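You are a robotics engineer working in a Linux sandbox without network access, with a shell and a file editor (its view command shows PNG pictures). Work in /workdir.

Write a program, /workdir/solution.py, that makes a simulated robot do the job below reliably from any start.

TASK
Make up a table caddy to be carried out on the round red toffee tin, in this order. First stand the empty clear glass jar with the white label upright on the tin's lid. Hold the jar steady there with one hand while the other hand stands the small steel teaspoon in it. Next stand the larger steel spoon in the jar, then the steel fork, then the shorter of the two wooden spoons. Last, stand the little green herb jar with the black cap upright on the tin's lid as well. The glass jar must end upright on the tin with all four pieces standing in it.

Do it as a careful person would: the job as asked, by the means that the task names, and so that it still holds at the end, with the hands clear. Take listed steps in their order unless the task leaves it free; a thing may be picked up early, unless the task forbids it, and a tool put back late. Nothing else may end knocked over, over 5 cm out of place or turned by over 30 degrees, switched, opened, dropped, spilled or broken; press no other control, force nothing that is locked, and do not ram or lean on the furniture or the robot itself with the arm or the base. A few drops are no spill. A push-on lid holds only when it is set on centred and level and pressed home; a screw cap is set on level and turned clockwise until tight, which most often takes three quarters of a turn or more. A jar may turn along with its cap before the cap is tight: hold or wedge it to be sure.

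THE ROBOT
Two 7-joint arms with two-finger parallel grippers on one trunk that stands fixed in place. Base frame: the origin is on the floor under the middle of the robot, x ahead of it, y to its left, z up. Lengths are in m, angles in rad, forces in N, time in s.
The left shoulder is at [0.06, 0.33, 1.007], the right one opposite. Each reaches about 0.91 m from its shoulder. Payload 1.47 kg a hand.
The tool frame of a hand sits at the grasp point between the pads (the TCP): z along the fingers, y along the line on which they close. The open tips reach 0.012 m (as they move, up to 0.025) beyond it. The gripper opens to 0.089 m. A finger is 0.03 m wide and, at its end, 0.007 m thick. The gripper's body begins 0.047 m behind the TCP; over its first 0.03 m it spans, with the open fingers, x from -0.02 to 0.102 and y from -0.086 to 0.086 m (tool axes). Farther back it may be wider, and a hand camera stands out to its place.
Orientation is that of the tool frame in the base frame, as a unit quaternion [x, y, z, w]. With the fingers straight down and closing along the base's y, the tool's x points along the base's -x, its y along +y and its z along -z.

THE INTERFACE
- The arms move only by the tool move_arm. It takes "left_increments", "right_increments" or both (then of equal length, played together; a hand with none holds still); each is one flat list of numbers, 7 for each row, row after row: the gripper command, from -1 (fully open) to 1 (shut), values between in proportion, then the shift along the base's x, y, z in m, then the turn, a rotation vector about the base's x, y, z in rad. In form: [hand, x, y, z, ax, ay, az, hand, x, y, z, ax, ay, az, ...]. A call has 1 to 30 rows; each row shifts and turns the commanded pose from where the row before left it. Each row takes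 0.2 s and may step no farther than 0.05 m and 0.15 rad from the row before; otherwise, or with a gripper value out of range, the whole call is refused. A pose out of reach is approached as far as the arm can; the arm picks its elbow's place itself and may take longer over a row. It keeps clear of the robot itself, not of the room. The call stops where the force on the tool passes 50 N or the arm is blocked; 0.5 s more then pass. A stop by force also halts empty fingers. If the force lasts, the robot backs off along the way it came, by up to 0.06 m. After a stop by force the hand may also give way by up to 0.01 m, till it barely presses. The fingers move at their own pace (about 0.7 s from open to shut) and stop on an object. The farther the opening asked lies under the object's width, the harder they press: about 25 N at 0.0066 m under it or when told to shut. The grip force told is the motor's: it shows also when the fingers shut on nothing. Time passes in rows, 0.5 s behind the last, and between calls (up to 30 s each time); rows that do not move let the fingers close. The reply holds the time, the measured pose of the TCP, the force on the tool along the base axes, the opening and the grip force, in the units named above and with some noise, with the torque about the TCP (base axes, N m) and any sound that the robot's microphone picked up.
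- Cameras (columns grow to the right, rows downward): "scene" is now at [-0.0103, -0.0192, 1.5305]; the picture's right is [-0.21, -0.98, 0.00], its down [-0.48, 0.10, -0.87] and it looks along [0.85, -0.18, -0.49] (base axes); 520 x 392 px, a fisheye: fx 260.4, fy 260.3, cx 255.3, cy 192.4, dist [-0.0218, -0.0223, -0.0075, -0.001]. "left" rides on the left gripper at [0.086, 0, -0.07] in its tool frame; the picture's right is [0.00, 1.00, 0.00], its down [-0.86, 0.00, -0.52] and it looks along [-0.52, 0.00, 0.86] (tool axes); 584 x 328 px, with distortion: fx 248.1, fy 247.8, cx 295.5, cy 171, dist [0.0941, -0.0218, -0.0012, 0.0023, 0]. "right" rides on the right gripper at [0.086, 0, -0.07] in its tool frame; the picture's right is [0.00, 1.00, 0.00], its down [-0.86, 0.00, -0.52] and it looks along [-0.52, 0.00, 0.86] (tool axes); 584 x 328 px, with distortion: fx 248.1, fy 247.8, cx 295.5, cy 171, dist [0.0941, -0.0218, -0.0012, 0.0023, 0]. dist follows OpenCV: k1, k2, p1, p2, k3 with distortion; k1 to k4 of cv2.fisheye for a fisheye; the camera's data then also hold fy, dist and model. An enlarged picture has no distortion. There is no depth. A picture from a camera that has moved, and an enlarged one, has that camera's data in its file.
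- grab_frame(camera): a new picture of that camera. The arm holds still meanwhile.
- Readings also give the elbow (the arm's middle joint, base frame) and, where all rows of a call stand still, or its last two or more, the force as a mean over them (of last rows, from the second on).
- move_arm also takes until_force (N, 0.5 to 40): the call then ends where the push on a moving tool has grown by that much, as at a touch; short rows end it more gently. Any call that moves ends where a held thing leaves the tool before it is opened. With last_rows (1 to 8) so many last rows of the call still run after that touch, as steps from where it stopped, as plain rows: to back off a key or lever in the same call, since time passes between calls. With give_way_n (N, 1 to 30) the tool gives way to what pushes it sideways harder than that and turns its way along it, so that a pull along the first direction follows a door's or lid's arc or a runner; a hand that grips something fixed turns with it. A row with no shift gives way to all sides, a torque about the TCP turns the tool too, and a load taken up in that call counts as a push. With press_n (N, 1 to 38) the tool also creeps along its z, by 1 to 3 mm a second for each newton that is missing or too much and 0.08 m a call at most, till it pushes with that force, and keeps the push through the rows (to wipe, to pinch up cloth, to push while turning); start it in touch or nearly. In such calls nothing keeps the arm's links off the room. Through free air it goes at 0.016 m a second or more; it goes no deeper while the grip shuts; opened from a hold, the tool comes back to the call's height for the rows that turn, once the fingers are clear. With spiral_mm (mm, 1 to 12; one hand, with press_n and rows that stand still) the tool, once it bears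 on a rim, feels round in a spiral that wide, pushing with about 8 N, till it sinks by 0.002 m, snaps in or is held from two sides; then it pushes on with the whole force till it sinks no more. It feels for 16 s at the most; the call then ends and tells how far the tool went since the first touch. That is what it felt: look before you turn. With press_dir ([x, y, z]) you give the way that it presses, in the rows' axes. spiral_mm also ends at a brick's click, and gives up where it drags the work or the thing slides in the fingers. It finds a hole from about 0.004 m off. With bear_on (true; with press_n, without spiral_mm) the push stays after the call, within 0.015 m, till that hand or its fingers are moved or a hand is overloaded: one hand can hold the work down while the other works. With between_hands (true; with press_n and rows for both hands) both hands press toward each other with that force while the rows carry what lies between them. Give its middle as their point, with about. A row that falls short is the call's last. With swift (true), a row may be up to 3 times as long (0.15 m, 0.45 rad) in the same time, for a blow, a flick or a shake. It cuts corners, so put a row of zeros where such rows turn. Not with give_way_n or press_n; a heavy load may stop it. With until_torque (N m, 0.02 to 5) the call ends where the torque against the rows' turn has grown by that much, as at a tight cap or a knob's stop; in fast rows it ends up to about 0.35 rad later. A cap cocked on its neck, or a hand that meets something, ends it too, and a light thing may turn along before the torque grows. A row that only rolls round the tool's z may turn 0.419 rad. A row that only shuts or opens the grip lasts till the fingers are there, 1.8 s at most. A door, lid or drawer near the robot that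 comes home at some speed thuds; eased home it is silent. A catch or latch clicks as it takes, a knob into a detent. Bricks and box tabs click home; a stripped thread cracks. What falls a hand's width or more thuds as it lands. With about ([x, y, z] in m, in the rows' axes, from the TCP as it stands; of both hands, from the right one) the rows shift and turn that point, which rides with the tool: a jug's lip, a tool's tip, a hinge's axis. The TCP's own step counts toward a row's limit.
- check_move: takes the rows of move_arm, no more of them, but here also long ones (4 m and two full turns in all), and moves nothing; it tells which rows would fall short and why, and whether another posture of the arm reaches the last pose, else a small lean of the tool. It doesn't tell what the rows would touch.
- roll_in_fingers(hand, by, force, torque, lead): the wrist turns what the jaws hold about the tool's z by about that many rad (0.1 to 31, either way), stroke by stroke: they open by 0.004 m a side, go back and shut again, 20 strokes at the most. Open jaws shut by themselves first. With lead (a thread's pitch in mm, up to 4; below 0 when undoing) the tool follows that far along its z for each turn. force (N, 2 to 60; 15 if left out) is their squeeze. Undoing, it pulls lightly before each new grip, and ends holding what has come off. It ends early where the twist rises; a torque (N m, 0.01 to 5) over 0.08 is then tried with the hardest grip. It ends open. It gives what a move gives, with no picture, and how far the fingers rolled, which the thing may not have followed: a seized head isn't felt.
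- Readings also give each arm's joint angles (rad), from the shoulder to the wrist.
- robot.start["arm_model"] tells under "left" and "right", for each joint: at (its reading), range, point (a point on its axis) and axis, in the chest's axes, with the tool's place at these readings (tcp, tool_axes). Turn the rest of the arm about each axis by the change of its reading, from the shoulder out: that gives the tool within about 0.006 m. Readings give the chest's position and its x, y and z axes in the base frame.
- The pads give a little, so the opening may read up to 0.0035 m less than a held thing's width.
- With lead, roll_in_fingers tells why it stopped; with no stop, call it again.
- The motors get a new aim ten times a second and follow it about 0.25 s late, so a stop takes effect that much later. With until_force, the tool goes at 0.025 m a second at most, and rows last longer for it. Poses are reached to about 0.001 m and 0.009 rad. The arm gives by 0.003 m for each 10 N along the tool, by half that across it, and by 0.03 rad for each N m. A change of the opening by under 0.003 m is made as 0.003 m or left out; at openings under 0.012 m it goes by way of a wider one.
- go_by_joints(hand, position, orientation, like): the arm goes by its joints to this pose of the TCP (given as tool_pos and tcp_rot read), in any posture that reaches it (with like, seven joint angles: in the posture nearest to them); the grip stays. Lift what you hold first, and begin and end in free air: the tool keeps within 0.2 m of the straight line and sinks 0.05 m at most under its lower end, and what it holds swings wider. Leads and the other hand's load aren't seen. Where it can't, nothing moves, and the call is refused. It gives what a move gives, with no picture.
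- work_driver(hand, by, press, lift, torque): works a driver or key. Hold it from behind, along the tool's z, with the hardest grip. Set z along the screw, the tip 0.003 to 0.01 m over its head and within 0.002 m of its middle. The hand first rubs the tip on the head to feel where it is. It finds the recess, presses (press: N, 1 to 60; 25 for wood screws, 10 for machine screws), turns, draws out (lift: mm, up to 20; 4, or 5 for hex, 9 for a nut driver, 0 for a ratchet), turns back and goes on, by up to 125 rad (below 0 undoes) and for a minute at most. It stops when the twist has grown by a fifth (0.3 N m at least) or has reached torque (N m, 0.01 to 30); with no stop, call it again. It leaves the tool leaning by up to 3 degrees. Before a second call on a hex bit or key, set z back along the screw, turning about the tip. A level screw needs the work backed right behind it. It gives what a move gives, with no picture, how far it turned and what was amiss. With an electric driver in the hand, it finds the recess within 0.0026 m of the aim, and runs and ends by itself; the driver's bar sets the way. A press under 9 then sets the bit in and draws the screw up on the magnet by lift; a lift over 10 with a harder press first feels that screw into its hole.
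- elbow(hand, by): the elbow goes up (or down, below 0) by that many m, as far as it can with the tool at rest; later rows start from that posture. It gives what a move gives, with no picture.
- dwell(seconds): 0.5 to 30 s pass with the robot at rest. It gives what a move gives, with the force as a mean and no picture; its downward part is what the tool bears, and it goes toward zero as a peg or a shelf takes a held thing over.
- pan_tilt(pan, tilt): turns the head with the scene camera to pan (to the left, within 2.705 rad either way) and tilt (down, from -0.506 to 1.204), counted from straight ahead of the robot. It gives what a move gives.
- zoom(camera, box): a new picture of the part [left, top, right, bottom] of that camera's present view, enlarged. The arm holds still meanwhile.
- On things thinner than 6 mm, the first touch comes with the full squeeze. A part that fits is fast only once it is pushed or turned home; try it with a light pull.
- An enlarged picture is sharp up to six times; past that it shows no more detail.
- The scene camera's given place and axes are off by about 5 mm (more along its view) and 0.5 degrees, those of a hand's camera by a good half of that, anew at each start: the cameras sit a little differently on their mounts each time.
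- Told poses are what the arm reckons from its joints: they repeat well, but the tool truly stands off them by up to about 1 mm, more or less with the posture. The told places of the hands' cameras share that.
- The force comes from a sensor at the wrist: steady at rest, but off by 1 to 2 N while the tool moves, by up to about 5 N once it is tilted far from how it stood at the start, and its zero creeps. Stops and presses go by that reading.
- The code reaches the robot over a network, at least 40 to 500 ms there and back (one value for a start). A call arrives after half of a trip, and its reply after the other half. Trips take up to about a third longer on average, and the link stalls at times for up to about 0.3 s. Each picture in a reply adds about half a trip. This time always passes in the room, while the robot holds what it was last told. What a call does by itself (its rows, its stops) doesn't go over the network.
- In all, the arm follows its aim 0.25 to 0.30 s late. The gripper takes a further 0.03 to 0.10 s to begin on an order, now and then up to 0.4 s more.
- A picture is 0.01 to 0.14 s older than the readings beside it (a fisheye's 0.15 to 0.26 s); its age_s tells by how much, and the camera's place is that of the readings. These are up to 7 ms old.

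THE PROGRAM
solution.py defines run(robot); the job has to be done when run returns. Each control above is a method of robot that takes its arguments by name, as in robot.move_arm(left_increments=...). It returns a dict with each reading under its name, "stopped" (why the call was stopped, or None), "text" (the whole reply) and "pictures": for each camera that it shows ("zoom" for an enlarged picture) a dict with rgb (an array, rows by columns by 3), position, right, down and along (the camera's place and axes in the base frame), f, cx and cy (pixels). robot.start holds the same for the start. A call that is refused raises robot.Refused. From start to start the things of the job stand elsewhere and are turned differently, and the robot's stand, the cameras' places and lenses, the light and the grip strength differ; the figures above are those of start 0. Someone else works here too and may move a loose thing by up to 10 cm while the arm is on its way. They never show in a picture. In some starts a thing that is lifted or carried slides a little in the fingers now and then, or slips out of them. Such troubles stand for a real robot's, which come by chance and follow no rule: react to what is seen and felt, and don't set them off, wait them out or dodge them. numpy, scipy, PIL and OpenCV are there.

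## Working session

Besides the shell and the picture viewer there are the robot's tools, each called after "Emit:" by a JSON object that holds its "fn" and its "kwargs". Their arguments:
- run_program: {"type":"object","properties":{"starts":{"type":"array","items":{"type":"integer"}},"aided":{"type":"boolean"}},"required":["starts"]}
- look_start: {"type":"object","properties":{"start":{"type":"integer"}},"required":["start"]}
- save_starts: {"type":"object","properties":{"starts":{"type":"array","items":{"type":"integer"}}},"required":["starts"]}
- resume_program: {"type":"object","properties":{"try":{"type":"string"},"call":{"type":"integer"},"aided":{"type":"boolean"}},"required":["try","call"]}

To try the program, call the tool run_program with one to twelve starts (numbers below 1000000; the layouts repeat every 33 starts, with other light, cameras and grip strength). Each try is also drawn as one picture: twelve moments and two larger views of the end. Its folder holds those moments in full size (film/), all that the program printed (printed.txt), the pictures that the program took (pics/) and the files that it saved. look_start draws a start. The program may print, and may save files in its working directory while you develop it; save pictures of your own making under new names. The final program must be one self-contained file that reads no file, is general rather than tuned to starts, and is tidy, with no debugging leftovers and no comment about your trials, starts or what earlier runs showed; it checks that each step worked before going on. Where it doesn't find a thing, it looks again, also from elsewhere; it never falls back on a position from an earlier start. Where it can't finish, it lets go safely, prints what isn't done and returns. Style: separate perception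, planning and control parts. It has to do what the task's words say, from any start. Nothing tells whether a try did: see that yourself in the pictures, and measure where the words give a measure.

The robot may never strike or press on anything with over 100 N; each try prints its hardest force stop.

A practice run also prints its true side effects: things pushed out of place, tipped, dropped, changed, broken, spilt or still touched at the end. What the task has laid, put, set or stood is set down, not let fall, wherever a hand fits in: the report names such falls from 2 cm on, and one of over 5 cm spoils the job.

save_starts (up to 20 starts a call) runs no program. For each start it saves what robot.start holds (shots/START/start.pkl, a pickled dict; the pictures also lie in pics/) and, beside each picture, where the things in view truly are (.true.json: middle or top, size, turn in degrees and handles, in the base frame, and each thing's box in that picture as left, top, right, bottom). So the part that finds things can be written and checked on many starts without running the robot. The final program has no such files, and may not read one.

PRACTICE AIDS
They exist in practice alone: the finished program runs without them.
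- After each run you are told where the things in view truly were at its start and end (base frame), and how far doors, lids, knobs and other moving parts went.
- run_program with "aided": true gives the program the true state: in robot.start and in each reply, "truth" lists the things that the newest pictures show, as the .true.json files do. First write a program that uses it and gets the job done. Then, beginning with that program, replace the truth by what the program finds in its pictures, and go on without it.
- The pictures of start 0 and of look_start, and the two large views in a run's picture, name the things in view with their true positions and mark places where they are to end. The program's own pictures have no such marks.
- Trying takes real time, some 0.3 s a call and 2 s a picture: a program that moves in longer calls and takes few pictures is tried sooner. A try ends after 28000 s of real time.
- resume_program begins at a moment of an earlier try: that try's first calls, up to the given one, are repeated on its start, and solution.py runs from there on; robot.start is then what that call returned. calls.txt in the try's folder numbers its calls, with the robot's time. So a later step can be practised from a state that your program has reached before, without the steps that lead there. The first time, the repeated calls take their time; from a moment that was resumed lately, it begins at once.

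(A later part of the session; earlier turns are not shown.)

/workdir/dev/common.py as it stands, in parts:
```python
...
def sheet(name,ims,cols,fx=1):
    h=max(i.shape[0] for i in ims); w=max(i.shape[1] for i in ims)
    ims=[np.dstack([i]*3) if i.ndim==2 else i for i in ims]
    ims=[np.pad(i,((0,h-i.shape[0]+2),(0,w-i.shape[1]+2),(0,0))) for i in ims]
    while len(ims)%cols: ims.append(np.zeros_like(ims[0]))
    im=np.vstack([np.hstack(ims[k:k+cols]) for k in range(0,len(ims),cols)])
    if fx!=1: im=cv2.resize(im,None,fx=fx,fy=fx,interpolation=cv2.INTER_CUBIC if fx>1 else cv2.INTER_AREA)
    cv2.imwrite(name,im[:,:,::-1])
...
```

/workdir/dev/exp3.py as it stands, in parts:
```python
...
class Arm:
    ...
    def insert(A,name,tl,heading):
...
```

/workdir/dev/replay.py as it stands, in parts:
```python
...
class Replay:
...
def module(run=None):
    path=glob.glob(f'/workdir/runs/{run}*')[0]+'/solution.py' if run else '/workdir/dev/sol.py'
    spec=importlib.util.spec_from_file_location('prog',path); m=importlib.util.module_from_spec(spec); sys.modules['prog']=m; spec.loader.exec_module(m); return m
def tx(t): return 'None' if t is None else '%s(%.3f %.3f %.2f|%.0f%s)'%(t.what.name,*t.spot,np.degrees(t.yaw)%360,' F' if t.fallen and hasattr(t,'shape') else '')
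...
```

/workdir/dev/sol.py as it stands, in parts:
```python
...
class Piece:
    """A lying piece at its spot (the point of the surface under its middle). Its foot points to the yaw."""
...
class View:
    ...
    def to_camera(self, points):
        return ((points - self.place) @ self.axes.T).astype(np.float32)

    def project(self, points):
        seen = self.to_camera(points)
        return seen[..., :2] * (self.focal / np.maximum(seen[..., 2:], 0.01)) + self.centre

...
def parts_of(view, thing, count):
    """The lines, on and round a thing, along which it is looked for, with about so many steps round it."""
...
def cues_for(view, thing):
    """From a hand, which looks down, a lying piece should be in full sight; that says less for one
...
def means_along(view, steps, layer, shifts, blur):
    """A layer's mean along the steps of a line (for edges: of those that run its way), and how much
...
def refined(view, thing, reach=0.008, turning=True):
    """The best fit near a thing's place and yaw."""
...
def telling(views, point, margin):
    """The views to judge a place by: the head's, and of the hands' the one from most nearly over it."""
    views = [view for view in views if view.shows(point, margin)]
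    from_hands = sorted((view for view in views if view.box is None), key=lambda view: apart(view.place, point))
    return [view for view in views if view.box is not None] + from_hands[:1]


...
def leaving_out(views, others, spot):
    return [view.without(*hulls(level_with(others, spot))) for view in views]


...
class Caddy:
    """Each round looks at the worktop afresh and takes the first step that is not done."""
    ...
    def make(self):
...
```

View /workdir/dev/v.png

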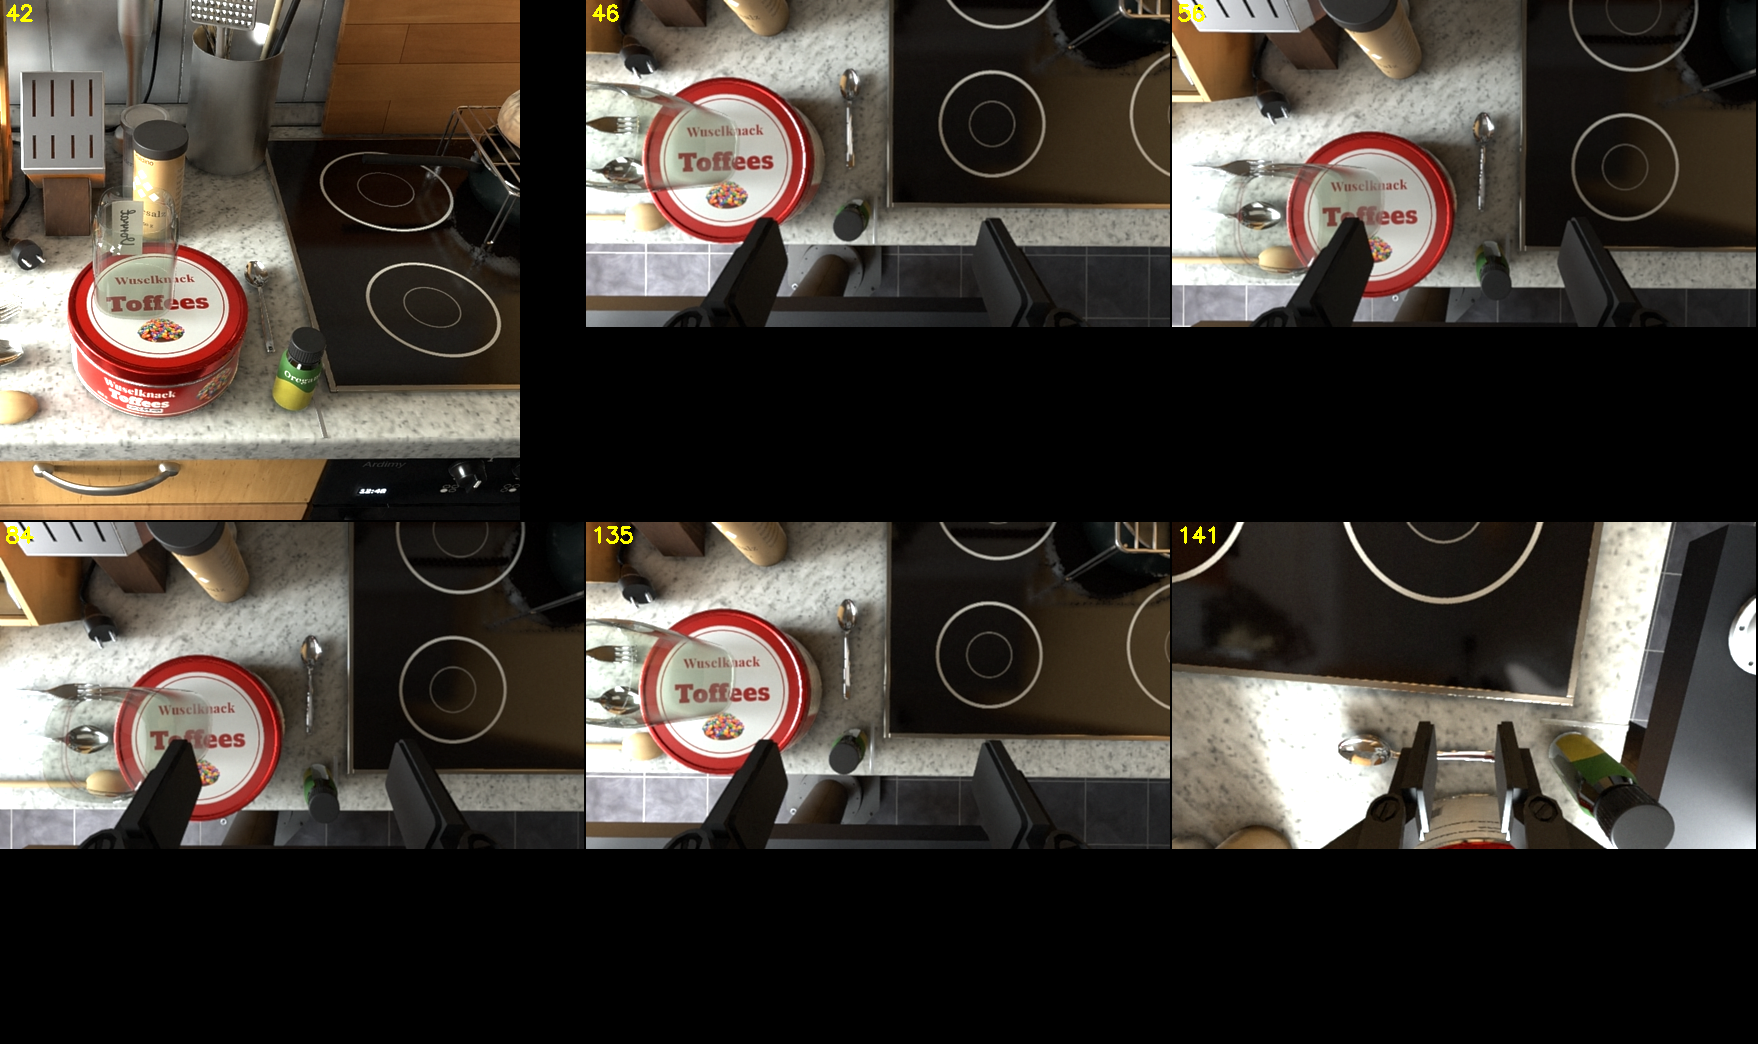

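```bash
cd /workdir; cat src/b_see.py
```

```text
# ======================================================================================
# Perception: pictures and their layers
# ======================================================================================


def smooth(image, sigma):
    return cv2.GaussianBlur(image, (0, 0), sigma)


def ramp(values, low, high):
    return np.clip((values - low) / (high - low), 0.0, 1.0)


class View:
    """An enlarged, and so undistorted, picture with its camera."""

    def __init__(self, picture):
        self.place = np.array(picture["position"], float)
        self.axes = Rotation.from_matrix([picture["right"], picture["down"], picture["along"]]).as_matrix()
        self.focal, self.centre = picture["f"], np.array([picture["cx"], picture["cy"]], np.float32)
        self.scale = self.focal / (self.place[2] - WORKTOP)       # about so many pixels to a metre
        self.rgb = np.ascontiguousarray(picture["rgb"], np.uint8)
        self.colour = np.log(smooth(self.rgb.astype(np.float32), 0.7) + 8)
        pixels = self.colour[::4, ::4].reshape(-1, 3)
        lit = pixels[pixels.mean(1) > np.median(pixels.mean(1))]
        self.white = np.median(lit[np.ptp(lit, axis=1) <= np.median(np.ptp(lit, axis=1))], axis=0)
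        self.colour -= self.white
        self.box = self.earlier = None      # of a view from the head: its part of the whole, and one to compare with
        self.visible = np.ones(self.rgb.shape[:2], np.float32)
        self.drawings, self.layers = {}, {}

    def to_camera(self, points):
        return ((points - self.place) @ self.axes.T).astype(np.float32)

    def project(self, points):
        seen = self.to_camera(points)
        return seen[..., :2] * (self.focal / np.maximum(seen[..., 2:], 0.01)) + self.centre

    def shows(self, point, margin=0.0):
        half = np.array(self.visible.shape[::-1]) / 2
        return bool(np.all(np.abs(self.project(point) - half) < half + margin * self.scale))

    def without(self, *hulls, margin=0.002):
        """The same view, with what lies within the outline of each set of points left out of account."""
        view = copy(self)
        view.visible, view.layers = self.visible.copy(), {}
        for hull in hulls:
            if self.to_camera(hull)[:, 2].min() > 0.01:
                outline = cv2.convexHull(np.round(self.project(hull)).astype(np.int32))
                cv2.fillConvexPoly(view.visible, outline, 0.0)
                cv2.polylines(view.visible, [outline], True, 0.0, max(5, int(2 * margin * self.scale)))
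        return view

    def against(self, earlier):
        """The same view, to be compared with another earlier one."""
        view = copy(self)
        view.earlier, view.drawings, view.layers = earlier, {}, {}
        return view

    def drawn(self, draw):
        """What a function draws from the picture."""
        if draw not in self.drawings:
            self.drawings[draw] = draw(self)
        return self.drawings[draw]

    def layer(self, draw, blur):
        """The same where it is visible, blurred by a length, with the visibility as a last channel."""
        if (draw, blur) not in self.layers:
            layer = np.dstack([self.drawn(draw), np.ones_like(self.visible)]).astype(np.float32)
            self.layers[draw, blur] = smooth(layer * self.visible[..., None], max(blur * self.scale, 0.3))
        return self.layers[draw, blur]


def structure(view):
    """The direction of edges as a doubled angle, in which a step up counts like a step down, and their strength."""
    across, down = (cv2.Scharr(view.colour, -1, *order) / 32 for order in ((1, 0), (0, 1)))
    parts = down ** 2 - across ** 2, -2 * across * down, down ** 2 + across ** 2
    return smooth(np.dstack([part.mean(2) for part in parts]), 0.8)


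def edges(view, least=0.06):
    tensor = view.drawn(structure)
    return tensor[..., :2] / (tensor[..., 2:] + least ** 2)


def faint_edges(view):
    return edges(view, 0.025)


def busy(view):
    strength = view.drawn(structure)[..., 2]
    return strength / (strength + 0.1 ** 2)


def red(view):
    r, g, b = cv2.split(view.colour)
    return ramp(r - np.maximum(g, b), 0.1, 1.0) * ramp(g - b, 0.6, 0.3)


def green(view):
    r, g, b = cv2.split(view.colour)
    return ramp(g - b, 0.15, 0.45) * ramp(g - r, -0.2, -0.05)


def tan(view):
    r, g, b = cv2.split(view.colour)
    return ramp(r - b, 0.15, 0.45) * ramp(r - g, 0.6, 0.45) * ramp(r - g, 0.02, 0.1)


def coloured(view):
    return ramp(np.ptp(view.colour, axis=2), 0.15, 0.45)


def brightness(view):
    return view.colour.mean(2)


def dark(view):
    return ramp(view.colour.max(2), -0.4, -0.9)


def tinted(view):
    """Glass gives what lies behind it a slight cast of green."""
    tint = smooth(view.colour @ np.float32([-0.35, 1.0, -0.65]), 1.5)
    return ramp(tint, -0.03, 0.07) * (1 - view.drawn(coloured))


def surface(view):
    """The picture without the things that are narrower than two fingers."""
    window = min(int(0.03 * view.scale), 60) * 2 + 1
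    return np.log(cv2.medianBlur(view.rgb, window).astype(np.float32) + 8) - view.white


def odd(view):
    """How far a pixel's colour is from that of the surface round it."""
    change = view.colour - view.drawn(surface)
    return ramp(np.abs(change).max(2) + np.ptp(change, axis=2), 0.12, 0.6)


def off_worktop(view):
    """The worktop is light and grey, unlike the hob and what stands at the back."""
    base = view.drawn(surface)
    return np.maximum(ramp(np.ptp(base, axis=2), 0.15, 0.35), ramp(base.mean(2), -0.7, -1.0))


def changed(view):
    """Where the picture differs from the earlier one by more than grain and soft shadows."""
    now, then = (np.log(smooth(each.rgb.astype(np.float32), 1.0) + 25) for each in (view, view.earlier))
    change = now - then
    change -= np.median(change[::4, ::4], axis=(0, 1))
    return ramp(np.abs(change).max(2), 0.06, 0.2)


def cluttered(view):
    """Where there is something other than worktop, and has been from the start."""
    return view.drawn(off_worktop) * ramp(smooth(view.drawn(changed), 0.004 * view.scale), 0.25, 0.1)


def in_sight(view):
    return np.ones_like(view.visible)


# ======================================================================================
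# Perception: how the things look
# ======================================================================================


def resampled(line, count, measure=None):
    """Points at even steps along a line, by its own length or by that of its picture."""
    run = np.r_[0.0, np.cumsum(np.linalg.norm(np.diff(line if measure is None else measure, axis=0), axis=1))]
    return np.column_stack([np.interp(np.linspace(0.0, run[-1], count), run, part) for part in line.T])


def segments(*lines):
    """The steps of lines, each as its two ends."""
    return np.concatenate([np.stack([line[:-1], line[1:]], 1) for line in lines])


@lru_cache(maxsize=None)
def cutlery_parts(kind, count):
    def lines(span, points, share=1.0, margin=0.0):
        along = np.linspace(*span, count // points)
        half, height = kind.profile(along)
        return segments(*(np.stack([kind.length / 2 - along, side * (share * half + margin), height], -1) for side in (-1, 1)))

    end = kind.length
    head, handle = ((0.0, kind.neck), (kind.neck, end))[::-1 if kind.wooden else 1]
    return {"handle": lines(handle, 4, 0.4), "handle edge": lines(handle, 4), "by the handle": lines(handle, 5, 1, 0.007),
            "head": lines(head, 5, 0.6), "head edge": lines(head, 4), "by the head": lines(head, 5, 1, 0.006),
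            "neck": lines((kind.neck, kind.neck + 0.035), 10, 0.7), "tail": lines((end - 0.04, end - 0.005), 10, 0.7),
            "foot": lines((0.002, 0.016), 10, 0.6), "past the foot": lines((-0.03, -0.005), 10, 0, 0.003),
            "end": lines((end - 0.016, end - 0.002), 10, 0.6), "past the end": lines((end + 0.005, end + 0.03), 10, 0, 0.003),
            "body": lines((0.0, end), 4, 0.4), "round": lines((0.0, end), 4, 1, 0.016)}


@lru_cache(maxsize=None)
def vessel_parts(shape, count):
    def ring(height, share):
        return segments(shape.wall(height, np.linspace(0.0, 2 * np.pi, count)) * [share, share, 1.0])

    return {"rim": ring(shape.height, 0.99), "band": ring(shape.height, 0.9), "band edge": ring(shape.height, 0.79),
            "top": ring(shape.height, 0.66), "foot": ring(0.003, 0.95)}


def parts_of(view, thing, count):
    """The lines, on and round a thing, along which it is looked for, with about so many steps round it."""
    if isinstance(thing, Piece):
        return {name: thing.to_base(part) for name, part in cutlery_parts(thing.kind, count).items()}
    wall = thing.hull(48)
    pixels = view.project(wall)
    corners = cv2.convexHull(pixels, returnPoints=False)[:, 0]
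    corners = np.r_[corners, corners[0]]
    outline = resampled(wall[corners], count, pixels[corners])
    outward = np.cross(np.gradient(outline, axis=0), outline - view.place)
    outward /= np.maximum(np.linalg.norm(outward, axis=1, keepdims=True), 1e-12)
    axis = thing.on_axis(np.linspace(0.05, 0.6, 5) * thing.shape.height)
    beside = np.cross(thing.axes[:, 2], axis[2] - view.place)
    beside *= thing.shape.radius / max(np.linalg.norm(beside), 1e-9)
    return {**{name: thing.to_base(part) for name, part in vessel_parts(thing.shape, count).items()},
            **{name: segments(outline + out * outward)
               for name, out in (("inside", -0.007), ("outline", 0.0), ("just outside", 0.003), ("outside", 0.008))},
            "body": segments(*(axis + share * beside for share in (-0.75, -0.25, 0.25, 0.75)))}


# A cue is a part, a layer, a weight, and the layer's level there that speaks neither for nor against
# the thing. Where it names several parts, the weakest of them counts.
SPOON_CUES = (("handle edge", faint_edges, 5, 0.59), ("head edge", faint_edges, 6, 0.34), ("head", busy, 19, 0.65),
              ("head edge, neck, tail", faint_edges, 20, 0.29), ("by the handle", odd, -4, 0.12),
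              ("by the handle", faint_edges, -10, 0.18), ("past the end", busy, -16, 0.13),
              ("past the foot", busy, -4, 0.13), ("round", busy, -18, 0.13), ("round", faint_edges, -12, 0.06))
CUES = {
    TIN: (("band", red, 12, 0.5), ("top", red, -6, 0.3), ("band edge", edges, 4, 0.3), ("outline", edges, 4, 0.3)),
    GLASS: (("outline", faint_edges, 12, 0.4), ("just outside", faint_edges, -8, 0.1), ("rim", faint_edges, 7, 0.3),
            ("foot", faint_edges, 3, 0.1), ("inside", tinted, 4, 0.5), ("outside", tinted, -4, 0.4)),
    HERB: (("body", green, 8, 0.3), ("outside", green, -10, 0.1), ("top", dark, 4, 0.7), ("top", green, -4, 0.1),
           ("outline", edges, 8, 0.3), ("just outside", edges, -4, 0.1), ("rim", edges, 3, 0.2)),
    SALT: (("body", tan, 8, 0.5), ("outside", tan, -8, 0.2), ("top", tan, -6, 0.2), ("outline", edges, 10, 0.3),
           ("rim", edges, 6, 0.4)),
    TEASPOON: SPOON_CUES,
    SPOON: SPOON_CUES,
    FORK: (("handle edge", faint_edges, 3, 0.7), ("head edge", faint_edges, 12, 0.58), ("tail", odd, 13, 0.84),
           ("head edge, neck, tail", faint_edges, 14, 0.57), ("foot", faint_edges, 7, 0.7), ("end", faint_edges, 6, 0.7),
           ("by the handle", odd, -7, 0.11), ("by the head", odd, -7, 0.07), ("past the end", odd, -10, 0.2),
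           ("past the foot", odd, -9, 0.24), ("round", busy, -6, 0.1)),
    WOODEN_SPOON: (("handle edge", edges, 8, 0.3), ("head edge", edges, 8, 0.3), ("head", tan, 12, 0.5),
                   ("handle", tan, 12, 0.5), ("by the handle", tan, -12, 0.2), ("by the head", tan, -12, 0.2))}
NEWCOMER_CUES = {
    Vessel: (("inside", changed, 9, 0.25), ("just outside", changed, -6, 0.3), ("outside", changed, -3, 0.3)),
    Piece: (("handle", changed, 10, 0.55), ("head", changed, 14, 0.65))}


def cues_for(view, thing):
    """From a hand, which looks down, a lying piece should be in full sight; that says less for one
    that may be anywhere. The head knows the worktop and the bare lid from the start: it sees what
    is new, and where there is no room to lie."""
    cues = CUES[thing.what]
    if view.box is None:
        return cues + (("body", in_sight, 3 if thing.is_new else 8, 0.0),) if isinstance(thing, Piece) else cues
    is_new = bool(thing.spot[2] == LID) or isinstance(thing, Piece) and thing.is_new
    return cues + NEWCOMER_CUES[type(thing)] * is_new + (("body", cluttered, -25, 0.0),) * thing.fallen


# ======================================================================================
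# Perception: finding the things
# ======================================================================================


def sampled(view, layer, points):
    """A layer's values at rows of points."""
    pixels = view.project(points)
    return cv2.remap(view.layer(layer, 0.001), pixels[..., 0], pixels[..., 1], cv2.INTER_LINEAR)[..., 0]


def means_along(view, steps, layer, shifts, blur):
    """A layer's mean along the steps of a line (for edges: of those that run its way), and how much
    of the line is visible, for each shift of it."""
    ends, moves = view.to_camera(steps), (shifts @ view.axes.T).astype(np.float32)
    points = ends.mean(1)
    zoom = np.float32(view.focal) / np.maximum(points[:, 2] + moves[:, 2:], 0.01)
    columns, rows = ((points[:, i] + moves[:, i:i + 1]) * zoom + view.centre[i] for i in (0, 1))
    samples = cv2.remap(view.layer(layer, blur), columns, rows, cv2.INTER_LINEAR)
    factors = np.zeros((*samples.shape[1:], 2), np.float32)
    factors[:, 0, 0] = factors[:, -1, 1] = 1.0
    if samples.shape[2] == 3:
        run = np.diff(ends[..., :2] / np.maximum(ends[..., 2:], 0.01), axis=1)[:, 0]
        angle = 2 * np.arctan2(run[:, 1], run[:, 0])
        factors[:, 0, 0], factors[:, 1, 0] = np.cos(angle), np.sin(angle)
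    return (samples.reshape(len(shifts), -1) @ factors.reshape(-1, 2)).T / len(steps)


def ratings(view, things, shifts, blur, count):
    """How much the picture speaks for each thing at each shift of it. What is hidden counts for nothing."""
    table = np.zeros((len(things), len(shifts)))
    for row, thing in zip(table, things):
        parts = parts_of(view, thing, count)
        for names, layer, weight, level in cues_for(view, thing):
            means = [means_along(view, parts[name], layer, shifts, blur) for name in names.split(", ")]
            row += weight * np.min([mean - level * visible for mean, visible in means], axis=0)
    return table


@lru_cache(maxsize=None)
def level_grid(reach, step):
    offsets = np.arange(-round(reach / step), round(reach / step) + 1) * step
    return np.array([(x, y, 0.0) for x in offsets for y in offsets])


class Fit(NamedTuple):
    rating: float
    thing: object


def best_of(fits):
    return max(fits, key=lambda fit: fit.rating, default=Fit(-np.inf, None))


def best_in(table, things, shifts):
    which, shift = np.unravel_index(table.argmax(), table.shape)
    return Fit(float(table[which, shift]), shifted(things[which], shifts[shift]))


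def refined(view, thing, reach=0.008, turning=True):
    """The best fit near a thing's place and yaw."""
    turns = np.linspace(-1.0, 1.0, 7) if thing.period and turning else np.zeros(1)
    swing = 0.1 if isinstance(thing, Piece) else 0.25
    for step, blur, share in ((0.002, 0.0012, 1.0), (0.001, 0.0006, 0.4), (0.0004, 0.0006, 0.15)):
        turned, shifts = [replace(thing, yaw=thing.yaw + turn) for turn in swing * share * turns], level_grid(reach, step)
        fit = best_in(ratings(view, turned, shifts, blur, 120), turned, shifts)
        thing, reach = fit.thing, 2 * step
    return fit


def telling(views, point, margin):
    """The views to judge a place by: the head's, and of the hands' the one from most nearly over it."""
    views = [view for view in views if view.shows(point, margin)]
    from_hands = sorted((view for view in views if view.box is None), key=lambda view: apart(view.place, point))
    return [view for view in views if view.box is not None] + from_hands[:1]


def confirmed(views, thing):
    """A thing's rating summed over the views, each of which may be off by a little, at its place in the best one."""
    fits = [refined(view, thing) for view in telling(views, thing.spot, 0.05)]
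    return Fit(sum(fit.rating for fit in fits), best_of(fits).thing or thing)


def best_around(table, size):
    """For each entry of a table of turns by shifts, the best in a neighbourhood of this size."""
    side = round(table.shape[1] ** 0.5)
    return maximum_filter(table.reshape(-1, side, side), size, mode=("wrap", "nearest", "nearest")).reshape(table.shape)


def peaks(table, things, shifts):
    """The fits of a table of turns by shifts that are better than their neighbours there, best first."""
    which, shift = np.nonzero(table == best_around(table, (3, 5, 5)))
    for i in np.argsort(-table[which, shift])[:60]:
        yield Fit(float(table[which[i], shift[i]]), shifted(things[which[i]], shifts[shift[i]]))


def clashes(thing, others, share=0.15):
    """Whether more than a share of a thing would have to be where another one is."""
    points = thing.inner_points()
    return any(np.mean(clearances(points, other.posts()) < 0.002) > share for other in others)


def sightings(views, example, anchors, others=()):
    """The best fits of a thing, turned any way, in the squares round the anchors and apart from the others."""
    step, count = (0.1, 12) if isinstance(example, Piece) else (0.26, 6)
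    shifts, rough = level_grid(0.06, 0.006), []
    for anchor in anchors:
        things = [replace(example, spot=anchor, yaw=yaw) for yaw in np.arange(0.0, max(example.period - step / 2, 0.01), step)]
        tables = [ratings(view, things, shifts, 0.002, 30) for view in telling(views, anchor, 0.03)]
        if tables:
            table = sum(0.7 * best_around(table, (1, 3, 3)) + 0.3 * table for table in tables)
            rough += islice((fit for fit in peaks(table, things, shifts) if not clashes(fit.thing, others, 0.25)), count // 2)
    fits = [confirmed(views, fit.thing) for fit in sorted(rough, key=lambda fit: -fit.rating)[:count]]
    return [fit for fit in fits if not clashes(fit.thing, others)]


def squares(xs, ys):
    return [np.array([x, y, WORKTOP]) for x in xs for y in ys]


FRONT = squares((0.38, 0.5, 0.62), np.arange(-0.36, 0.4, 0.12))
ANYWHERE = squares((0.38, 0.5, 0.62, 0.74), np.arange(-0.48, 0.5, 0.12))
LEAST_RATING = {TIN: 4.0, SALT: 4.2, HERB: 5.5, GLASS: 1.8, TEASPOON: 3.0, SPOON: 8.0, FORK: 6.0, WOODEN_SPOON: 16.0}
LEAST_IN_ONE_VIEW, LEAST_FROM_ABOVE = 1.0, 3.2


def hulls(things):
    return [part for thing in things for part in thing.convex_parts()]


def level_with(others, spot):
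    """What stands lower than a spot neither hides it nor is in the way."""
    return [thing for thing in others if thing.spot[2] >= spot[2]]


def leaving_out(views, others, spot):
    return [view.without(*hulls(level_with(others, spot))) for view in views]


def search(views, example, anchors, others):
    """The fits of a thing in what the others leave of the pictures."""
    return sightings(leaving_out(views, others, anchors[0]), example, anchors, level_with(others, anchors[0]))


def on_lid(others):
    """The square of the tin's lid, if the tin is among these things."""
    return [[at_height(thing.spot, LID)] for thing in others if thing.what is TIN]


def is_clear(fit):
    return fit.thing is not None and fit.rating >= LEAST_RATING[fit.thing.what]


def likeliest(fits, tried):
    """The best of the fits. Sightings like those that have been tried in vain count for less."""
    def is_like(thing, other):
        return agree(thing, other, 0.015) and (isinstance(thing, Vessel) or abs(nearest_angle(thing.yaw - other.yaw, 0.0)) < 0.2)

    return max(fits, key=lambda fit: (is_clear(fit), fit.rating - 3.0 * sum(is_like(fit.thing, other) for other in tried)),
               default=best_of([]))


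def best_piece(views, kind, last, areas, others, tried):
    """The best fit of a piece in the areas or where it last lay, within the head's field of view."""
    fits = [fit for anchors in areas for fit in search(views, last or Piece(kind, np.zeros(3), 0.0), anchors, others)
            if any(view.box is not None and view.shows(fit.thing.spot, -0.04) for view in views)]
    if last and not clashes(last, level_with(others, last.spot)):
        fits.append(confirmed(leaving_out(views, others, last.spot), replace(last, is_new=False)))
    return likeliest(fits, tried)


def find_pieces(views, last, areas, others, tried):
    """The best fit of each kind of piece. The one that is least open to mistake is taken first and
    left out of the pictures, so that no piece passes for two."""
    def look_for(kind):
        return best_piece(views, kind, last[kind], areas[kind], others + taken, tried)

    found, taken = {}, []
    fits = {kind: look_for(kind) for kind in areas}
    while fits:
        kind = max(fits, key=lambda kind: (kind.wooden, fits[kind].rating))
        fit = fits.pop(kind)
        if fit.thing and clashes(fit.thing, level_with(taken, fit.thing.spot)):
            fits[kind] = look_for(kind)
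        else:
            found[kind] = fit
            taken += [fit.thing] * is_clear(fit)
    return found


def find_rim(view):
    """Where, along most of the worktop's depth, the light worktop gives way to the dark hob."""
    ys = np.arange(-0.37, -0.11, 0.002)
    levels = np.median(sampled(view, brightness, np.reshape(squares(np.arange(0.45, 0.75, 0.005), ys), (-1, len(ys), 3))), axis=0)
    steps = np.convolve(levels, np.repeat([1.0, -1.0], 10), "valid")
    return Rim(np.array([0.6, ys[steps.argmax() + 10] - 0.001, WORKTOP]))


def has_moved(view, thing):
    """Whether a vessel, which may be partly hidden, shows more clearly somewhere near than where it was."""
    nearby = best_of(sightings([view], thing, [thing.spot + corner for corner in level_grid(0.06, 0.06)[::2]]))
    return nearby.rating > max(refined(view, thing, 0.004).rating + 0.5, 1.0) and not agree(nearby.thing, thing, 0.008)


# ======================================================================================
# Perception: a piece in the fingers or in the jar
# ======================================================================================


def change_ratings(view, kind, spines):
    """How well what has changed in the picture matches a piece, for each of some middle lines (foot first)."""
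    def level(points):
        return sampled(view, changed, points).mean(1)

    shares = np.linspace(0.03, 0.97, 24)
    knots = np.linspace(0.0, 1.0, spines.shape[1])
    line = np.array([np.interp(shares, knots, row) for row in np.eye(len(knots))]).T @ spines
    upward = (spines[:, -1:] - spines[:, :1]) / kind.length
    aside = np.cross(upward, line - view.place)
    aside *= (kind.profile(shares * kind.length)[0][:, None] + 0.007) / np.linalg.norm(aside, axis=2, keepdims=True)
    end = upward * np.array([0.003, 0.006, 0.009, 0.012])[:, None]
    return (level(line) - (level(line + aside) + level(line - aside)) / 2
            + 0.3 * (level(spines[:, :1] + end) - level(spines[:, :1] - end)))


def fit_held(view, pose, kind, spine):
    """A held piece's middle line in the tool frame, from the change that it makes in a picture.
    It may have slid along itself, and swung about the pinch."""
    hand = hand_points(0.01)
    view = view.without(pose.to_base(hand[hand[:, 2] < PALM]))
    pinch = np.array([np.interp(0.0, spine[:, 0], part) for part in spine.T])
    upward = (spine[-1] - spine[0]) / kind.length
    best = np.zeros(2)
    for slide, swing in ((0.08, 1.5), (0.004, 0.05)):
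        tries = best + np.array(list(product(np.linspace(-slide, slide, 41), np.linspace(-swing, swing, 101))))
        turns = Rotation.from_rotvec(tries[:, 1:] * [0.0, 1.0, 0.0]).as_matrix()
        spines = pinch + (spine - pinch + tries[:, :1, None] * upward) @ turns.swapaxes(1, 2)
        table = change_ratings(view, kind, pose.to_base(spines))
        choice = np.argmax(table - np.abs(tries) @ [6.0, 0.25])
        best = tries[choice]
    return Fit(float(table[choice]), spines[choice])


def newly_in_jar(view, kind, glass):
    """How much the picture's change looks like a piece that leans from the jar's floor out of its mouth."""
    offsets = level_grid(0.03, 0.006)
    offsets = offsets[np.linalg.norm(offsets, axis=1) < 0.034]
    feet, mouths = (np.array(ends) for ends in zip(*product(glass.on_axis(0.005) + offsets, glass.on_axis(GLASS.height) + offsets)))
    upward = (mouths - feet) / np.linalg.norm(mouths - feet, axis=1, keepdims=True)
    return float(change_ratings(view, kind, np.stack([feet, feet + kind.length * upward], 1)).max())
```

```bash
cd /workdir; cat src/b_see2.py
```

```text
# ======================================================================================
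# Perception: the cameras
# ======================================================================================


def finger_lines(gap):
    """The outlines of the two finger tips as the hand's camera sees them, in the tool frame."""
    half, tip = gap / 2 + 0.0012, finger_reach(gap)
    line = np.array([(-0.015, half, tip - 0.034), (-0.015, half, tip - 0.0005), (0.015, half, tip - 0.0005),
                     (0.015, half + 0.007, tip), (0.015, half + 0.007, tip - 0.014), (0.015, half + 0.008, tip - 0.028)])
    return [resampled(line * [1, side, 1], 34) for side in (-1, 1)]


def finger_outlines(gap):
    """Points that enclose each finger with its links, in the tool frame."""
    half, tip = gap / 2, finger_reach(gap)
    return [np.array([(x, side * (half + out), tip - back) for x in (-0.015, 0.015)
                      for out, back in ((0.0, 0.0), (0.008, 0.0), (0.0, 0.06), (0.03, 0.04))]) for side in (-1, 1)]


class HandCamera:
    """It sits a little off its told place; where it sees its own open fingers tells how far."""
    WHOLE, MIDDLE = [0, 0, 584, 328], [146, 82, 438, 246]
    OFFSETS = np.array(list(product(np.arange(-18, 19) * 0.0006, repeat=3)))

    def __init__(self):
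        self.evidence = -20.0 * (self.OFFSETS ** 2).sum(1)

    def calibrate(self, view, point, axes, gap):
        steps = point + segments(*finger_lines(gap)) @ axes.T
        self.evidence += np.concatenate([means_along(view, steps, faint_edges, -part @ axes.T, 0.0006)[0]
                                         for part in np.array_split(self.OFFSETS, 4)])

    def view(self, picture, point, axes, gap, is_whole):
        view = View(picture)
        if is_whole and gap > FULL_OPENING - 0.002:
            self.calibrate(view, point, axes, gap)
        view.place = view.place + axes @ self.OFFSETS[self.evidence.argmax()]
        return view.without(*(point + outline @ axes.T for outline in finger_outlines(gap)))


class Sight:
    """Takes the pictures, and keeps those of the present round."""
    SCANNED = np.array([(0.56, -0.15, WORKTOP + 0.03), (0.5, 0.25, WORKTOP)])

    def __init__(self, link):
        self.link = link
        self.cameras = {"left": HandCamera(), "right": HandCamera()}
        self.whole = self.head_error = None
        self.first_views = [None] * len(self.SCANNED)
        self.head_views, self.hand_views = [], []
        self.lid_view = None

    def turn_head(self):
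        self.link.call("pan_tilt", pan=0.0, tilt=0.8)
        self.whole = self.link.call("grab_frame", camera="scene")["pictures"]["scene"]

    def zoom(self, camera, box):
        return self.link.call("zoom", camera=camera, box=[int(side) for side in box])["pictures"]["zoom"]

    def close_up(self, point, half, earlier=None):
        """The head's view of a square round a point, to be compared with an earlier one if that is of the same place."""
        whole = self.whole
        seen = np.array([whole["right"], whole["down"], whole["along"]]) @ (point - whole["position"])
        aside, distance = max(np.hypot(*seen[:2]), 1e-9), np.linalg.norm(seen)
        pixel = [whole["cx"], whole["cy"]] + whole["f"] * np.arcsin(aside / distance) * seen[:2] / aside
        box = np.tile(pixel, 2) + whole["f"] * half / distance * np.array([-1, -1, 1, 1])
        same = earlier is not None and np.abs(box - earlier.box).max() < 3
        box = earlier.box if same else np.clip(box, 0, whole["rgb"].shape[1::-1] * 2)
        view = View(self.zoom("scene", box))
        view.box, view.earlier = box, earlier if same else view
        if self.head_error is not None:
            view.axes = view.axes @ self.head_error.T
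        return view

    def align_head(self, as_seen, truly):
        """The head's camera is a little off its told axes; a point that a hand has seen too tells how far."""
        rays = [(point - self.whole["position"]) / np.linalg.norm(point - self.whole["position"]) for point in (as_seen, truly)]
        self.head_error = Rotation.from_rotvec(np.cross(*rays)).as_matrix()

    def scan(self):
        """Begin a round with new views of the worktop from the head."""
        self.head_views = [self.close_up(point, 0.27, first) for point, first in zip(self.SCANNED, self.first_views)]
        self.first_views = [view.earlier for view in self.head_views]
        self.hand_views = []

    def hand_view(self, arm, box=HandCamera.WHOLE):
        picture = self.zoom(arm.side, box)
        return self.cameras[arm.side].view(picture, arm.reading("tool_pos"), arm.measured_axes, arm.gap,
                                           is_whole=box is HandCamera.WHOLE)

    def look_with(self, arm):
        self.hand_views.append(self.hand_view(arm))

    def has_been_over(self, spot):
        return any(apart(view.place, spot) < 0.06 for view in self.hand_views)

    def look_at_lid(self, tin):
        """A new close view of the lid and the room over it, to be compared with the first one of the tin at this place."""
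        self.lid_view = self.close_up(tin.on_axis(0.24), 0.19, self.lid_view and self.lid_view.earlier)
        return self.lid_view

    def vessel(self, shape, others, fallen, tried):
        """A vessel on the worktop or the lid, or None. It is taken to be upright unless it may have
        fallen. Clear glass is too faint for the head to find on the worktop."""
        others = [thing for thing in others if isinstance(thing, Vessel)]
        views = self.hand_views + self.head_views * (shape is not GLASS)
        places = [(views, FRONT if shape is HERB and not fallen else ANYWHERE)]
        if shape in (GLASS, HERB):
            places += [([*self.hand_views, self.lid_view], lid) for lid in on_lid(others)]
        fit = likeliest([fit for (views, anchors), lying in product(places, {False, fallen})
                         for fit in search(views, Vessel(shape, np.zeros(3), 0.0, lying), anchors, others)], tried)
        return fit.thing if is_clear(fit) else None

    def pieces(self, wanted, last, vessels, anywhere, tried):
        """The best fits of the wanted piece and of those that are not where they last lay (None if never seen)."""
        views, stayed, areas = self.head_views + self.hand_views, [], {}
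        for kind, piece in last.items():
            if kind is wanted and anywhere:
                areas[kind] = [ANYWHERE, *on_lid(vessels)]
            elif piece is None:
                areas[kind] = [FRONT]
            elif kind is not wanted and confirmed(leaving_out(views, vessels, piece.spot), piece).rating > -4.0:
                stayed.append(piece)
            else:
                areas[kind] = [list(at_height(piece.spot, WORKTOP) + level_grid(0.11, 0.11)), *on_lid(vessels)]
        return find_pieces(views, last, areas, vessels + stayed, tried)

    def bears_out(self, fit, vessels):
        """Whether a piece's fit is clear, and a hand's camera shows the piece too."""
        return (is_clear(fit)
                and confirmed(leaving_out(self.hand_views, vessels, fit.thing.spot), fit.thing).rating > LEAST_IN_ONE_VIEW)

    def close_look(self, arm, thing, others, from_above=False):
        """The thing as the hand's camera sees it close to where it was, or None. Only a look from
        above tells a vessel's yaw."""
        view = self.hand_view(arm, HandCamera.MIDDLE if from_above and thing.what is GLASS else HandCamera.WHOLE)
        reach = 0.03 if thing.what is TIN else 0.02
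        if isinstance(thing, Piece):
            fit = refined(*leaving_out([view], others, thing.spot), thing, reach)
        else:
            turns = (0.0, np.pi / 4) if from_above and thing.period == np.pi / 2 else (0.0,)
            fit = best_of(refined(view, replace(thing, yaw=thing.yaw + turn), reach, from_above) for turn in turns)
        least = LEAST_FROM_ABOVE if from_above else LEAST_IN_ONE_VIEW
        return fit.thing if fit.rating > least and agree(fit.thing, thing, reach - 0.003) else None

    def on_lid_now(self, jar, arms):
        """A jar as the newest view of the lid shows it, past the hands, or None."""
        view = self.lid_view.without(*(arm.pose.to_base(hand_points(arm.opening)) for arm in arms))
        fit = refined(view, jar, 0.06)
        return fit.thing if fit.rating > 0.0 else None

    def open_worktop(self, things):
        """A test for whether the head sees bare worktop, or one of the things, at and a little in front of each point."""
        views = [view.without(*hulls(things), margin=0.014) for view in self.head_views]

        def is_free(points):
            points = np.stack([points, points - [0.035, 0.0, 0.0]], 1)
            return np.max([sampled(view, off_worktop, points).max(1) for view in views], axis=0) < 0.5

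        return is_free
```

```bash
cd /workdir/dev; cat > /tmp/t137.py <<'E'
import sys; sys.path.insert(0,'/workdir/dev')
from replay import *
run=sys.argv[1]; stop=int(sys.argv[2])
m=module(run); r=Replay(run,stop); C=m.Caddy(r)
b0=m.best_piece
def bp(views,kind,last,areas,others,tried):
    f=b0(views,kind,last,areas,others,tried)
    if kind is m.TEASPOON:
        t={x['name']:x for e in r.L[:r.n+1] for x in e.get('truth',[]) if 'centre' in x}['teaspoon']
        T=m.Piece(kind,np.array([*t['centre'][:2],0.91]),np.radians(t['yaw']))
        V=m.leaving_out(views,others,T.spot)
        print(r.n,'best',tx(f.thing),'%.1f'%f.rating,[round(m.refined(v,f.thing).rating,1) for v in m.telling(V,f.thing.spot,0.05)],'TRUE',tx(T),[round(m.refined(v,T).rating,1) for v in m.telling(V,T.spot,0.05)],[tx(o) if hasattr(o,'yaw') else o.spot.round(3) for o in others if not isinstance(o,m.Vessel) or o.shape is m.HERB],flush=True)
    return f
m.best_piece=bp
try: C.make()
except End as e: print('end',r.n,e)
E
python3 /tmp/t137.py 021_start137 155
```

```text
24 best teaspoon(0.457 0.174 0.91|261) 15.1 [0.2, 4.0, 10.9] TRUE teaspoon(0.530 -0.180 0.91|0) [-12.7, 15.5] [array([ 0.6  , -0.243,  0.91 ]), 'herb jar(0.404 -0.191 0.91|0)']
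24 best teaspoon(0.458 -0.224 0.91|181) 9.1 [-0.7, 8.4] TRUE teaspoon(0.530 -0.180 0.91|0) [-12.7, 15.5] [array([ 0.6  , -0.243,  0.91 ]), 'herb jar(0.404 -0.191 0.91|0)', 'short wooden spoon(0.392 0.199 0.91|90)', 'spoon(0.456 0.188 0.91|269)', 'fork(0.522 0.199 0.91|270)']
46 best teaspoon(0.456 -0.226 0.91|182) 9.0 [-0.3, 7.8] TRUE teaspoon(0.530 -0.180 0.91|0) [-11.0, 15.1] [array([ 0.6  , -0.241,  0.91 ]), 'herb jar(0.404 -0.191 0.91|0)', 'spoon(0.456 0.188 0.91|269)', 'fork(0.522 0.199 0.91|270)', 'short wooden spoon(0.392 0.199 0.91|90)']
Setback: there is no way to the teaspoon.
59 best teaspoon(0.767 -0.034 0.91|175) 9.9 [0.0, 3.5, 5.7] TRUE teaspoon(0.530 -0.180 0.91|0) [-11.6, 14.1] [array([ 0.6  , -0.241,  0.91 ]), 'herb jar(0.404 -0.191 0.91|0)', 'spoon(0.456 0.188 0.91|269)', 'fork(0.522 0.199 0.91|270)', 'short wooden spoon(0.392 0.199 0.91|90)']
62 best teaspoon(0.674 0.014 0.91|347) 8.4 [2.2, 2.0, 4.3] TRUE teaspoon(0.530 -0.180 0.91|0) [-11.6, 14.1] [array([ 0.6  , -0.241,  0.91 ]), 'herb jar(0.404 -0.191 0.91|0)', 'spoon(0.456 0.188 0.91|269)', 'fork(0.522 0.199 0.91|270)', 'short wooden spoon(0.392 0.199 0.91|90)']
65 best teaspoon(0.634 0.022 0.91|351) 6.0 [2.6, 2.6, 1.3] TRUE teaspoon(0.530 -0.180 0.91|0) [-11.6, 14.1] [array([ 0.6  , -0.241,  0.91 ]), 'herb jar(0.404 -0.191 0.91|0)', 'spoon(0.456 0.188 0.91|269)', 'fork(0.522 0.199 0.91|270)', 'short wooden spoon(0.392 0.199 0.91|90)']
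Setback: the teaspoon is not where it was seen.
99 best teaspoon(0.746 -0.017 0.91|350) 12.2 [0.5, 0.6, 11.1] TRUE teaspoon(0.530 -0.180 0.91|0) [-10.8, 15.5] [array([ 0.6  , -0.241,  0.91 ]), 'herb jar(0.404 -0.191 0.91|0)', 'spoon(0.456 0.188 0.91|269)', 'fork(0.522 0.199 0.91|270)', 'short wooden spoon(0.392 0.199 0.91|90)']
102 best teaspoon(0.592 0.018 0.91|183) 5.0 [3.4, 3.3, 0.9] TRUE teaspoon(0.530 -0.180 0.91|0) [-10.8, 15.5] [array([ 0.6  , -0.241,  0.91 ]), 'herb jar(0.404 -0.191 0.91|0)', 'spoon(0.456 0.188 0.91|269)', 'fork(0.522 0.199 0.91|270)', 'short wooden spoon(0.392 0.199 0.91|90)']
Setback: the teaspoon is not to be seen.
128 best teaspoon(0.747 -0.016 0.91|347) 11.8 [0.4, 0.6, 10.7] TRUE teaspoon(0.530 -0.180 0.91|0) [-8.5, 14.2] [array([ 0.6  , -0.243,  0.91 ]), 'herb jar(0.404 -0.191 0.91|0)', 'spoon(0.456 0.188 0.91|269)', 'fork(0.522 0.199 0.91|270)', 'short wooden spoon(0.392 0.199 0.91|90)']
131 best teaspoon(0.573 -0.074 0.91|240) 7.7 [0.1, 0.2, 3.3] TRUE teaspoon(0.530 -0.180 0.91|0) [-8.5, 14.2] [array([ 0.6  , -0.243,  0.91 ]), 'herb jar(0.404 -0.191 0.91|0)', 'spoon(0.456 0.188 0.91|269)', 'fork(0.522 0.199 0.91|270)', 'short wooden spoon(0.392 0.199 0.91|90)']
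133 best teaspoon(0.470 -0.229 0.91|185) 9.2 [0.8, 8.5] TRUE teaspoon(0.530 -0.180 0.91|0) [-8.5, 14.2] [array([ 0.6  , -0.243,  0.91 ]), 'herb jar(0.404 -0.191 0.91|0)', 'spoon(0.456 0.188 0.91|269)', 'fork(0.522 0.199 0.91|270)', 'short wooden spoon(0.392 0.199 0.91|90)']
152 best teaspoon(0.590 -0.177 0.91|359) 22.1 [9.8, 12.5] TRUE teaspoon(0.587 -0.177 0.91|359) [6.0, 17.5] [array([ 0.6  , -0.241,  0.91 ]), 'herb jar(0.404 -0.191 0.91|0)', 'spoon(0.456 0.188 0.91|269)', 'fork(0.522 0.199 0.91|270)', 'short wooden spoon(0.392 0.199 0.91|90)']
154 best teaspoon(0.590 -0.176 0.91|356) 29.5 [9.6, 19.9] TRUE teaspoon(0.587 -0.177 0.91|359) [6.0, 24.9] [array([ 0.6  , -0.241,  0.91 ]), 'herb jar(0.404 -0.191 0.91|0)', 'spoon(0.456 0.188 0.91|269)', 'fork(0.522 0.199 0.91|270)', 'short wooden spoon(0.392 0.199 0.91|90)']
end 156 
```

```bash
cd /workdir/dev; cat > /tmp/t137b.py <<'E'
import sys; sys.path.insert(0,'/workdir/dev')
from replay import *
run=sys.argv[1]; stop=int(sys.argv[2]); ns=[int(a) for a in sys.argv[3:]]
m=module(run); r=Replay(run,stop); C=m.Caddy(r)
b0=m.best_piece; ims=[]
def brk(v,th):
    th=m.refined(v,th).thing; P=m.parts_of(v,th,120); s=''
    for names,layer,w,lev in m.cues_for(v,th):
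        ms=[m.means_along(v,P[n],layer,np.zeros((1,3)),0.0006) for n in names.split(', ')]
        s+=' %s/%s %.1f(v%.1f)'%(names[:9],layer.__name__[:5],w*min(a[0]-lev*b[0] for a,b in ms),ms[0][1][0])
    print('   ',s)
    uv=v.project(th.spot); h=0.1*v.focal/v.to_camera(th.spot)[2]; k=200/h
    rgb=(v.rgb*(0.5+0.5*v.visible[...,None])).astype(np.uint8)
    im=cv2.warpAffine(rgb,np.float32([[k,0,200-k*uv[0]],[0,k,200-k*uv[1]]]),(400,400),flags=cv2.INTER_CUBIC)
    im=np.clip(im.astype(float)*150/max(np.percentile(im,80),20),0,255).astype(np.uint8)
    for nm in('handle edge','head edge'):
        for p in v.project(P[nm][::3,0]): cv2.circle(im,tuple(int(x) for x in np.round(((p-uv)*k+200)*16)),16,(255,0,255),-1,cv2.LINE_AA,4)
    ims.append(im)
def bp(views,kind,last,areas,others,tried):
    f=b0(views,kind,last,areas,others,tried)
    if kind is m.TEASPOON and r.n in ns:
        t={x['name']:x for e in r.L[:r.n+1] for x in e.get('truth',[]) if 'centre' in x}['teaspoon']
        T=m.Piece(kind,np.array([*t['centre'][:2],0.91]),np.radians(t['yaw']))
        V=m.leaving_out(views,others,T.spot)
        for th in (T,f.thing):
            print(r.n,tx(th))
            for v in m.telling(V,th.spot,0.05)[-2:]: brk(v,th)
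    return f
m.best_piece=bp
try: C.make()
except End as e: print('end',r.n,e)
sheet('v.png',ims,4)
E
python3 /tmp/t137b.py 021_start137 100 46 99
```

```text
46 teaspoon(0.530 -0.180 0.91|0)
     handle ed/faint -1.2(v1.0) head edge/faint -0.7(v1.0) head/busy 1.3(v1.0) head edge/faint -1.5(v1.0) by the ha/odd -1.1(v0.9) by the ha/faint 0.1(v0.9) past the /busy 0.0(v0.1) past the /busy -0.1(v1.0) round/busy 0.1(v0.6) round/faint 0.0(v0.6) body/clutt -8.0(v1.0)
     handle ed/faint 0.7(v1.0) head edge/faint 1.0(v1.0) head/busy 1.3(v1.0) head edge/faint 4.3(v1.0) by the ha/odd 0.3(v1.0) by the ha/faint -0.8(v1.0) past the /busy 0.5(v1.0) past the /busy 0.0(v1.0) round/busy -0.5(v1.0) round/faint 0.1(v1.0) body/in_si 8.0(v1.0)
46 teaspoon(0.456 -0.226 0.91|182)
     handle ed/faint 0.1(v0.1) head edge/faint -0.1(v0.1) head/busy -1.0(v0.1) head edge/faint -0.1(v0.1) by the ha/odd -0.1(v0.2) by the ha/faint 0.3(v0.2) past the /busy -0.0(v0.0) past the /busy -0.1(v0.5) round/busy 0.4(v0.6) round/faint 1.0(v0.6) body/clutt -0.8(v0.1)
     handle ed/faint -1.0(v0.8) head edge/faint 0.4(v0.4) head/busy -2.4(v0.5) head edge/faint 1.7(v0.4) by the ha/odd 0.2(v0.5) by the ha/faint 1.0(v0.5) past the /busy 0.4(v1.0) past the /busy -0.6(v0.6) round/busy -0.3(v0.5) round/faint 1.6(v0.5) body/in_si 6.8(v0.8)
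Setback: there is no way to the teaspoon.
Setback: the teaspoon is not where it was seen.
99 teaspoon(0.530 -0.180 0.91|0)
     handle ed/faint -1.4(v1.0) head edge/faint -0.8(v1.0) head/busy 1.3(v1.0) head edge/faint -1.6(v1.0) by the ha/odd -1.0(v0.9) by the ha/faint 0.4(v0.9) past the /busy 0.0(v0.1) past the /busy -0.1(v1.0) round/busy 0.1(v0.6) round/faint -0.0(v0.6) body/clutt -7.8(v1.0)
     handle ed/faint 0.7(v1.0) head edge/faint 1.1(v1.0) head/busy 1.5(v1.0) head edge/faint 4.8(v1.0) by the ha/odd 0.3(v1.0) by the ha/faint -1.0(v1.0) past the /busy 0.3(v1.0) past the /busy 0.0(v1.0) round/busy -0.0(v1.0) round/faint -0.3(v1.0) body/in_si 8.0(v1.0)
99 teaspoon(0.746 -0.017 0.91|350)
     handle ed/faint 0.0(v0.0) head edge/faint 0.0(v0.0) head/busy 0.0(v0.0) head edge/faint 0.0(v0.0) by the ha/odd -0.0(v0.0) by the ha/faint -0.0(v0.0) past the /busy -0.0(v0.0) past the /busy -0.0(v0.0) round/busy 0.0(v0.1) round/faint 0.6(v0.1) body/clutt -0.0(v0.0)
     handle ed/faint -0.2(v1.0) head edge/faint 1.4(v1.0) head/busy -2.0(v1.0) head edge/faint 5.7(v1.0) by the ha/odd -0.5(v1.0) by the ha/faint 0.5(v1.0) past the /busy -0.2(v1.0) past the /busy -0.9(v1.0) round/busy -0.8(v0.9) round/faint 0.1(v0.9) body/in_si 8.0(v1.0)
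end 101 
```

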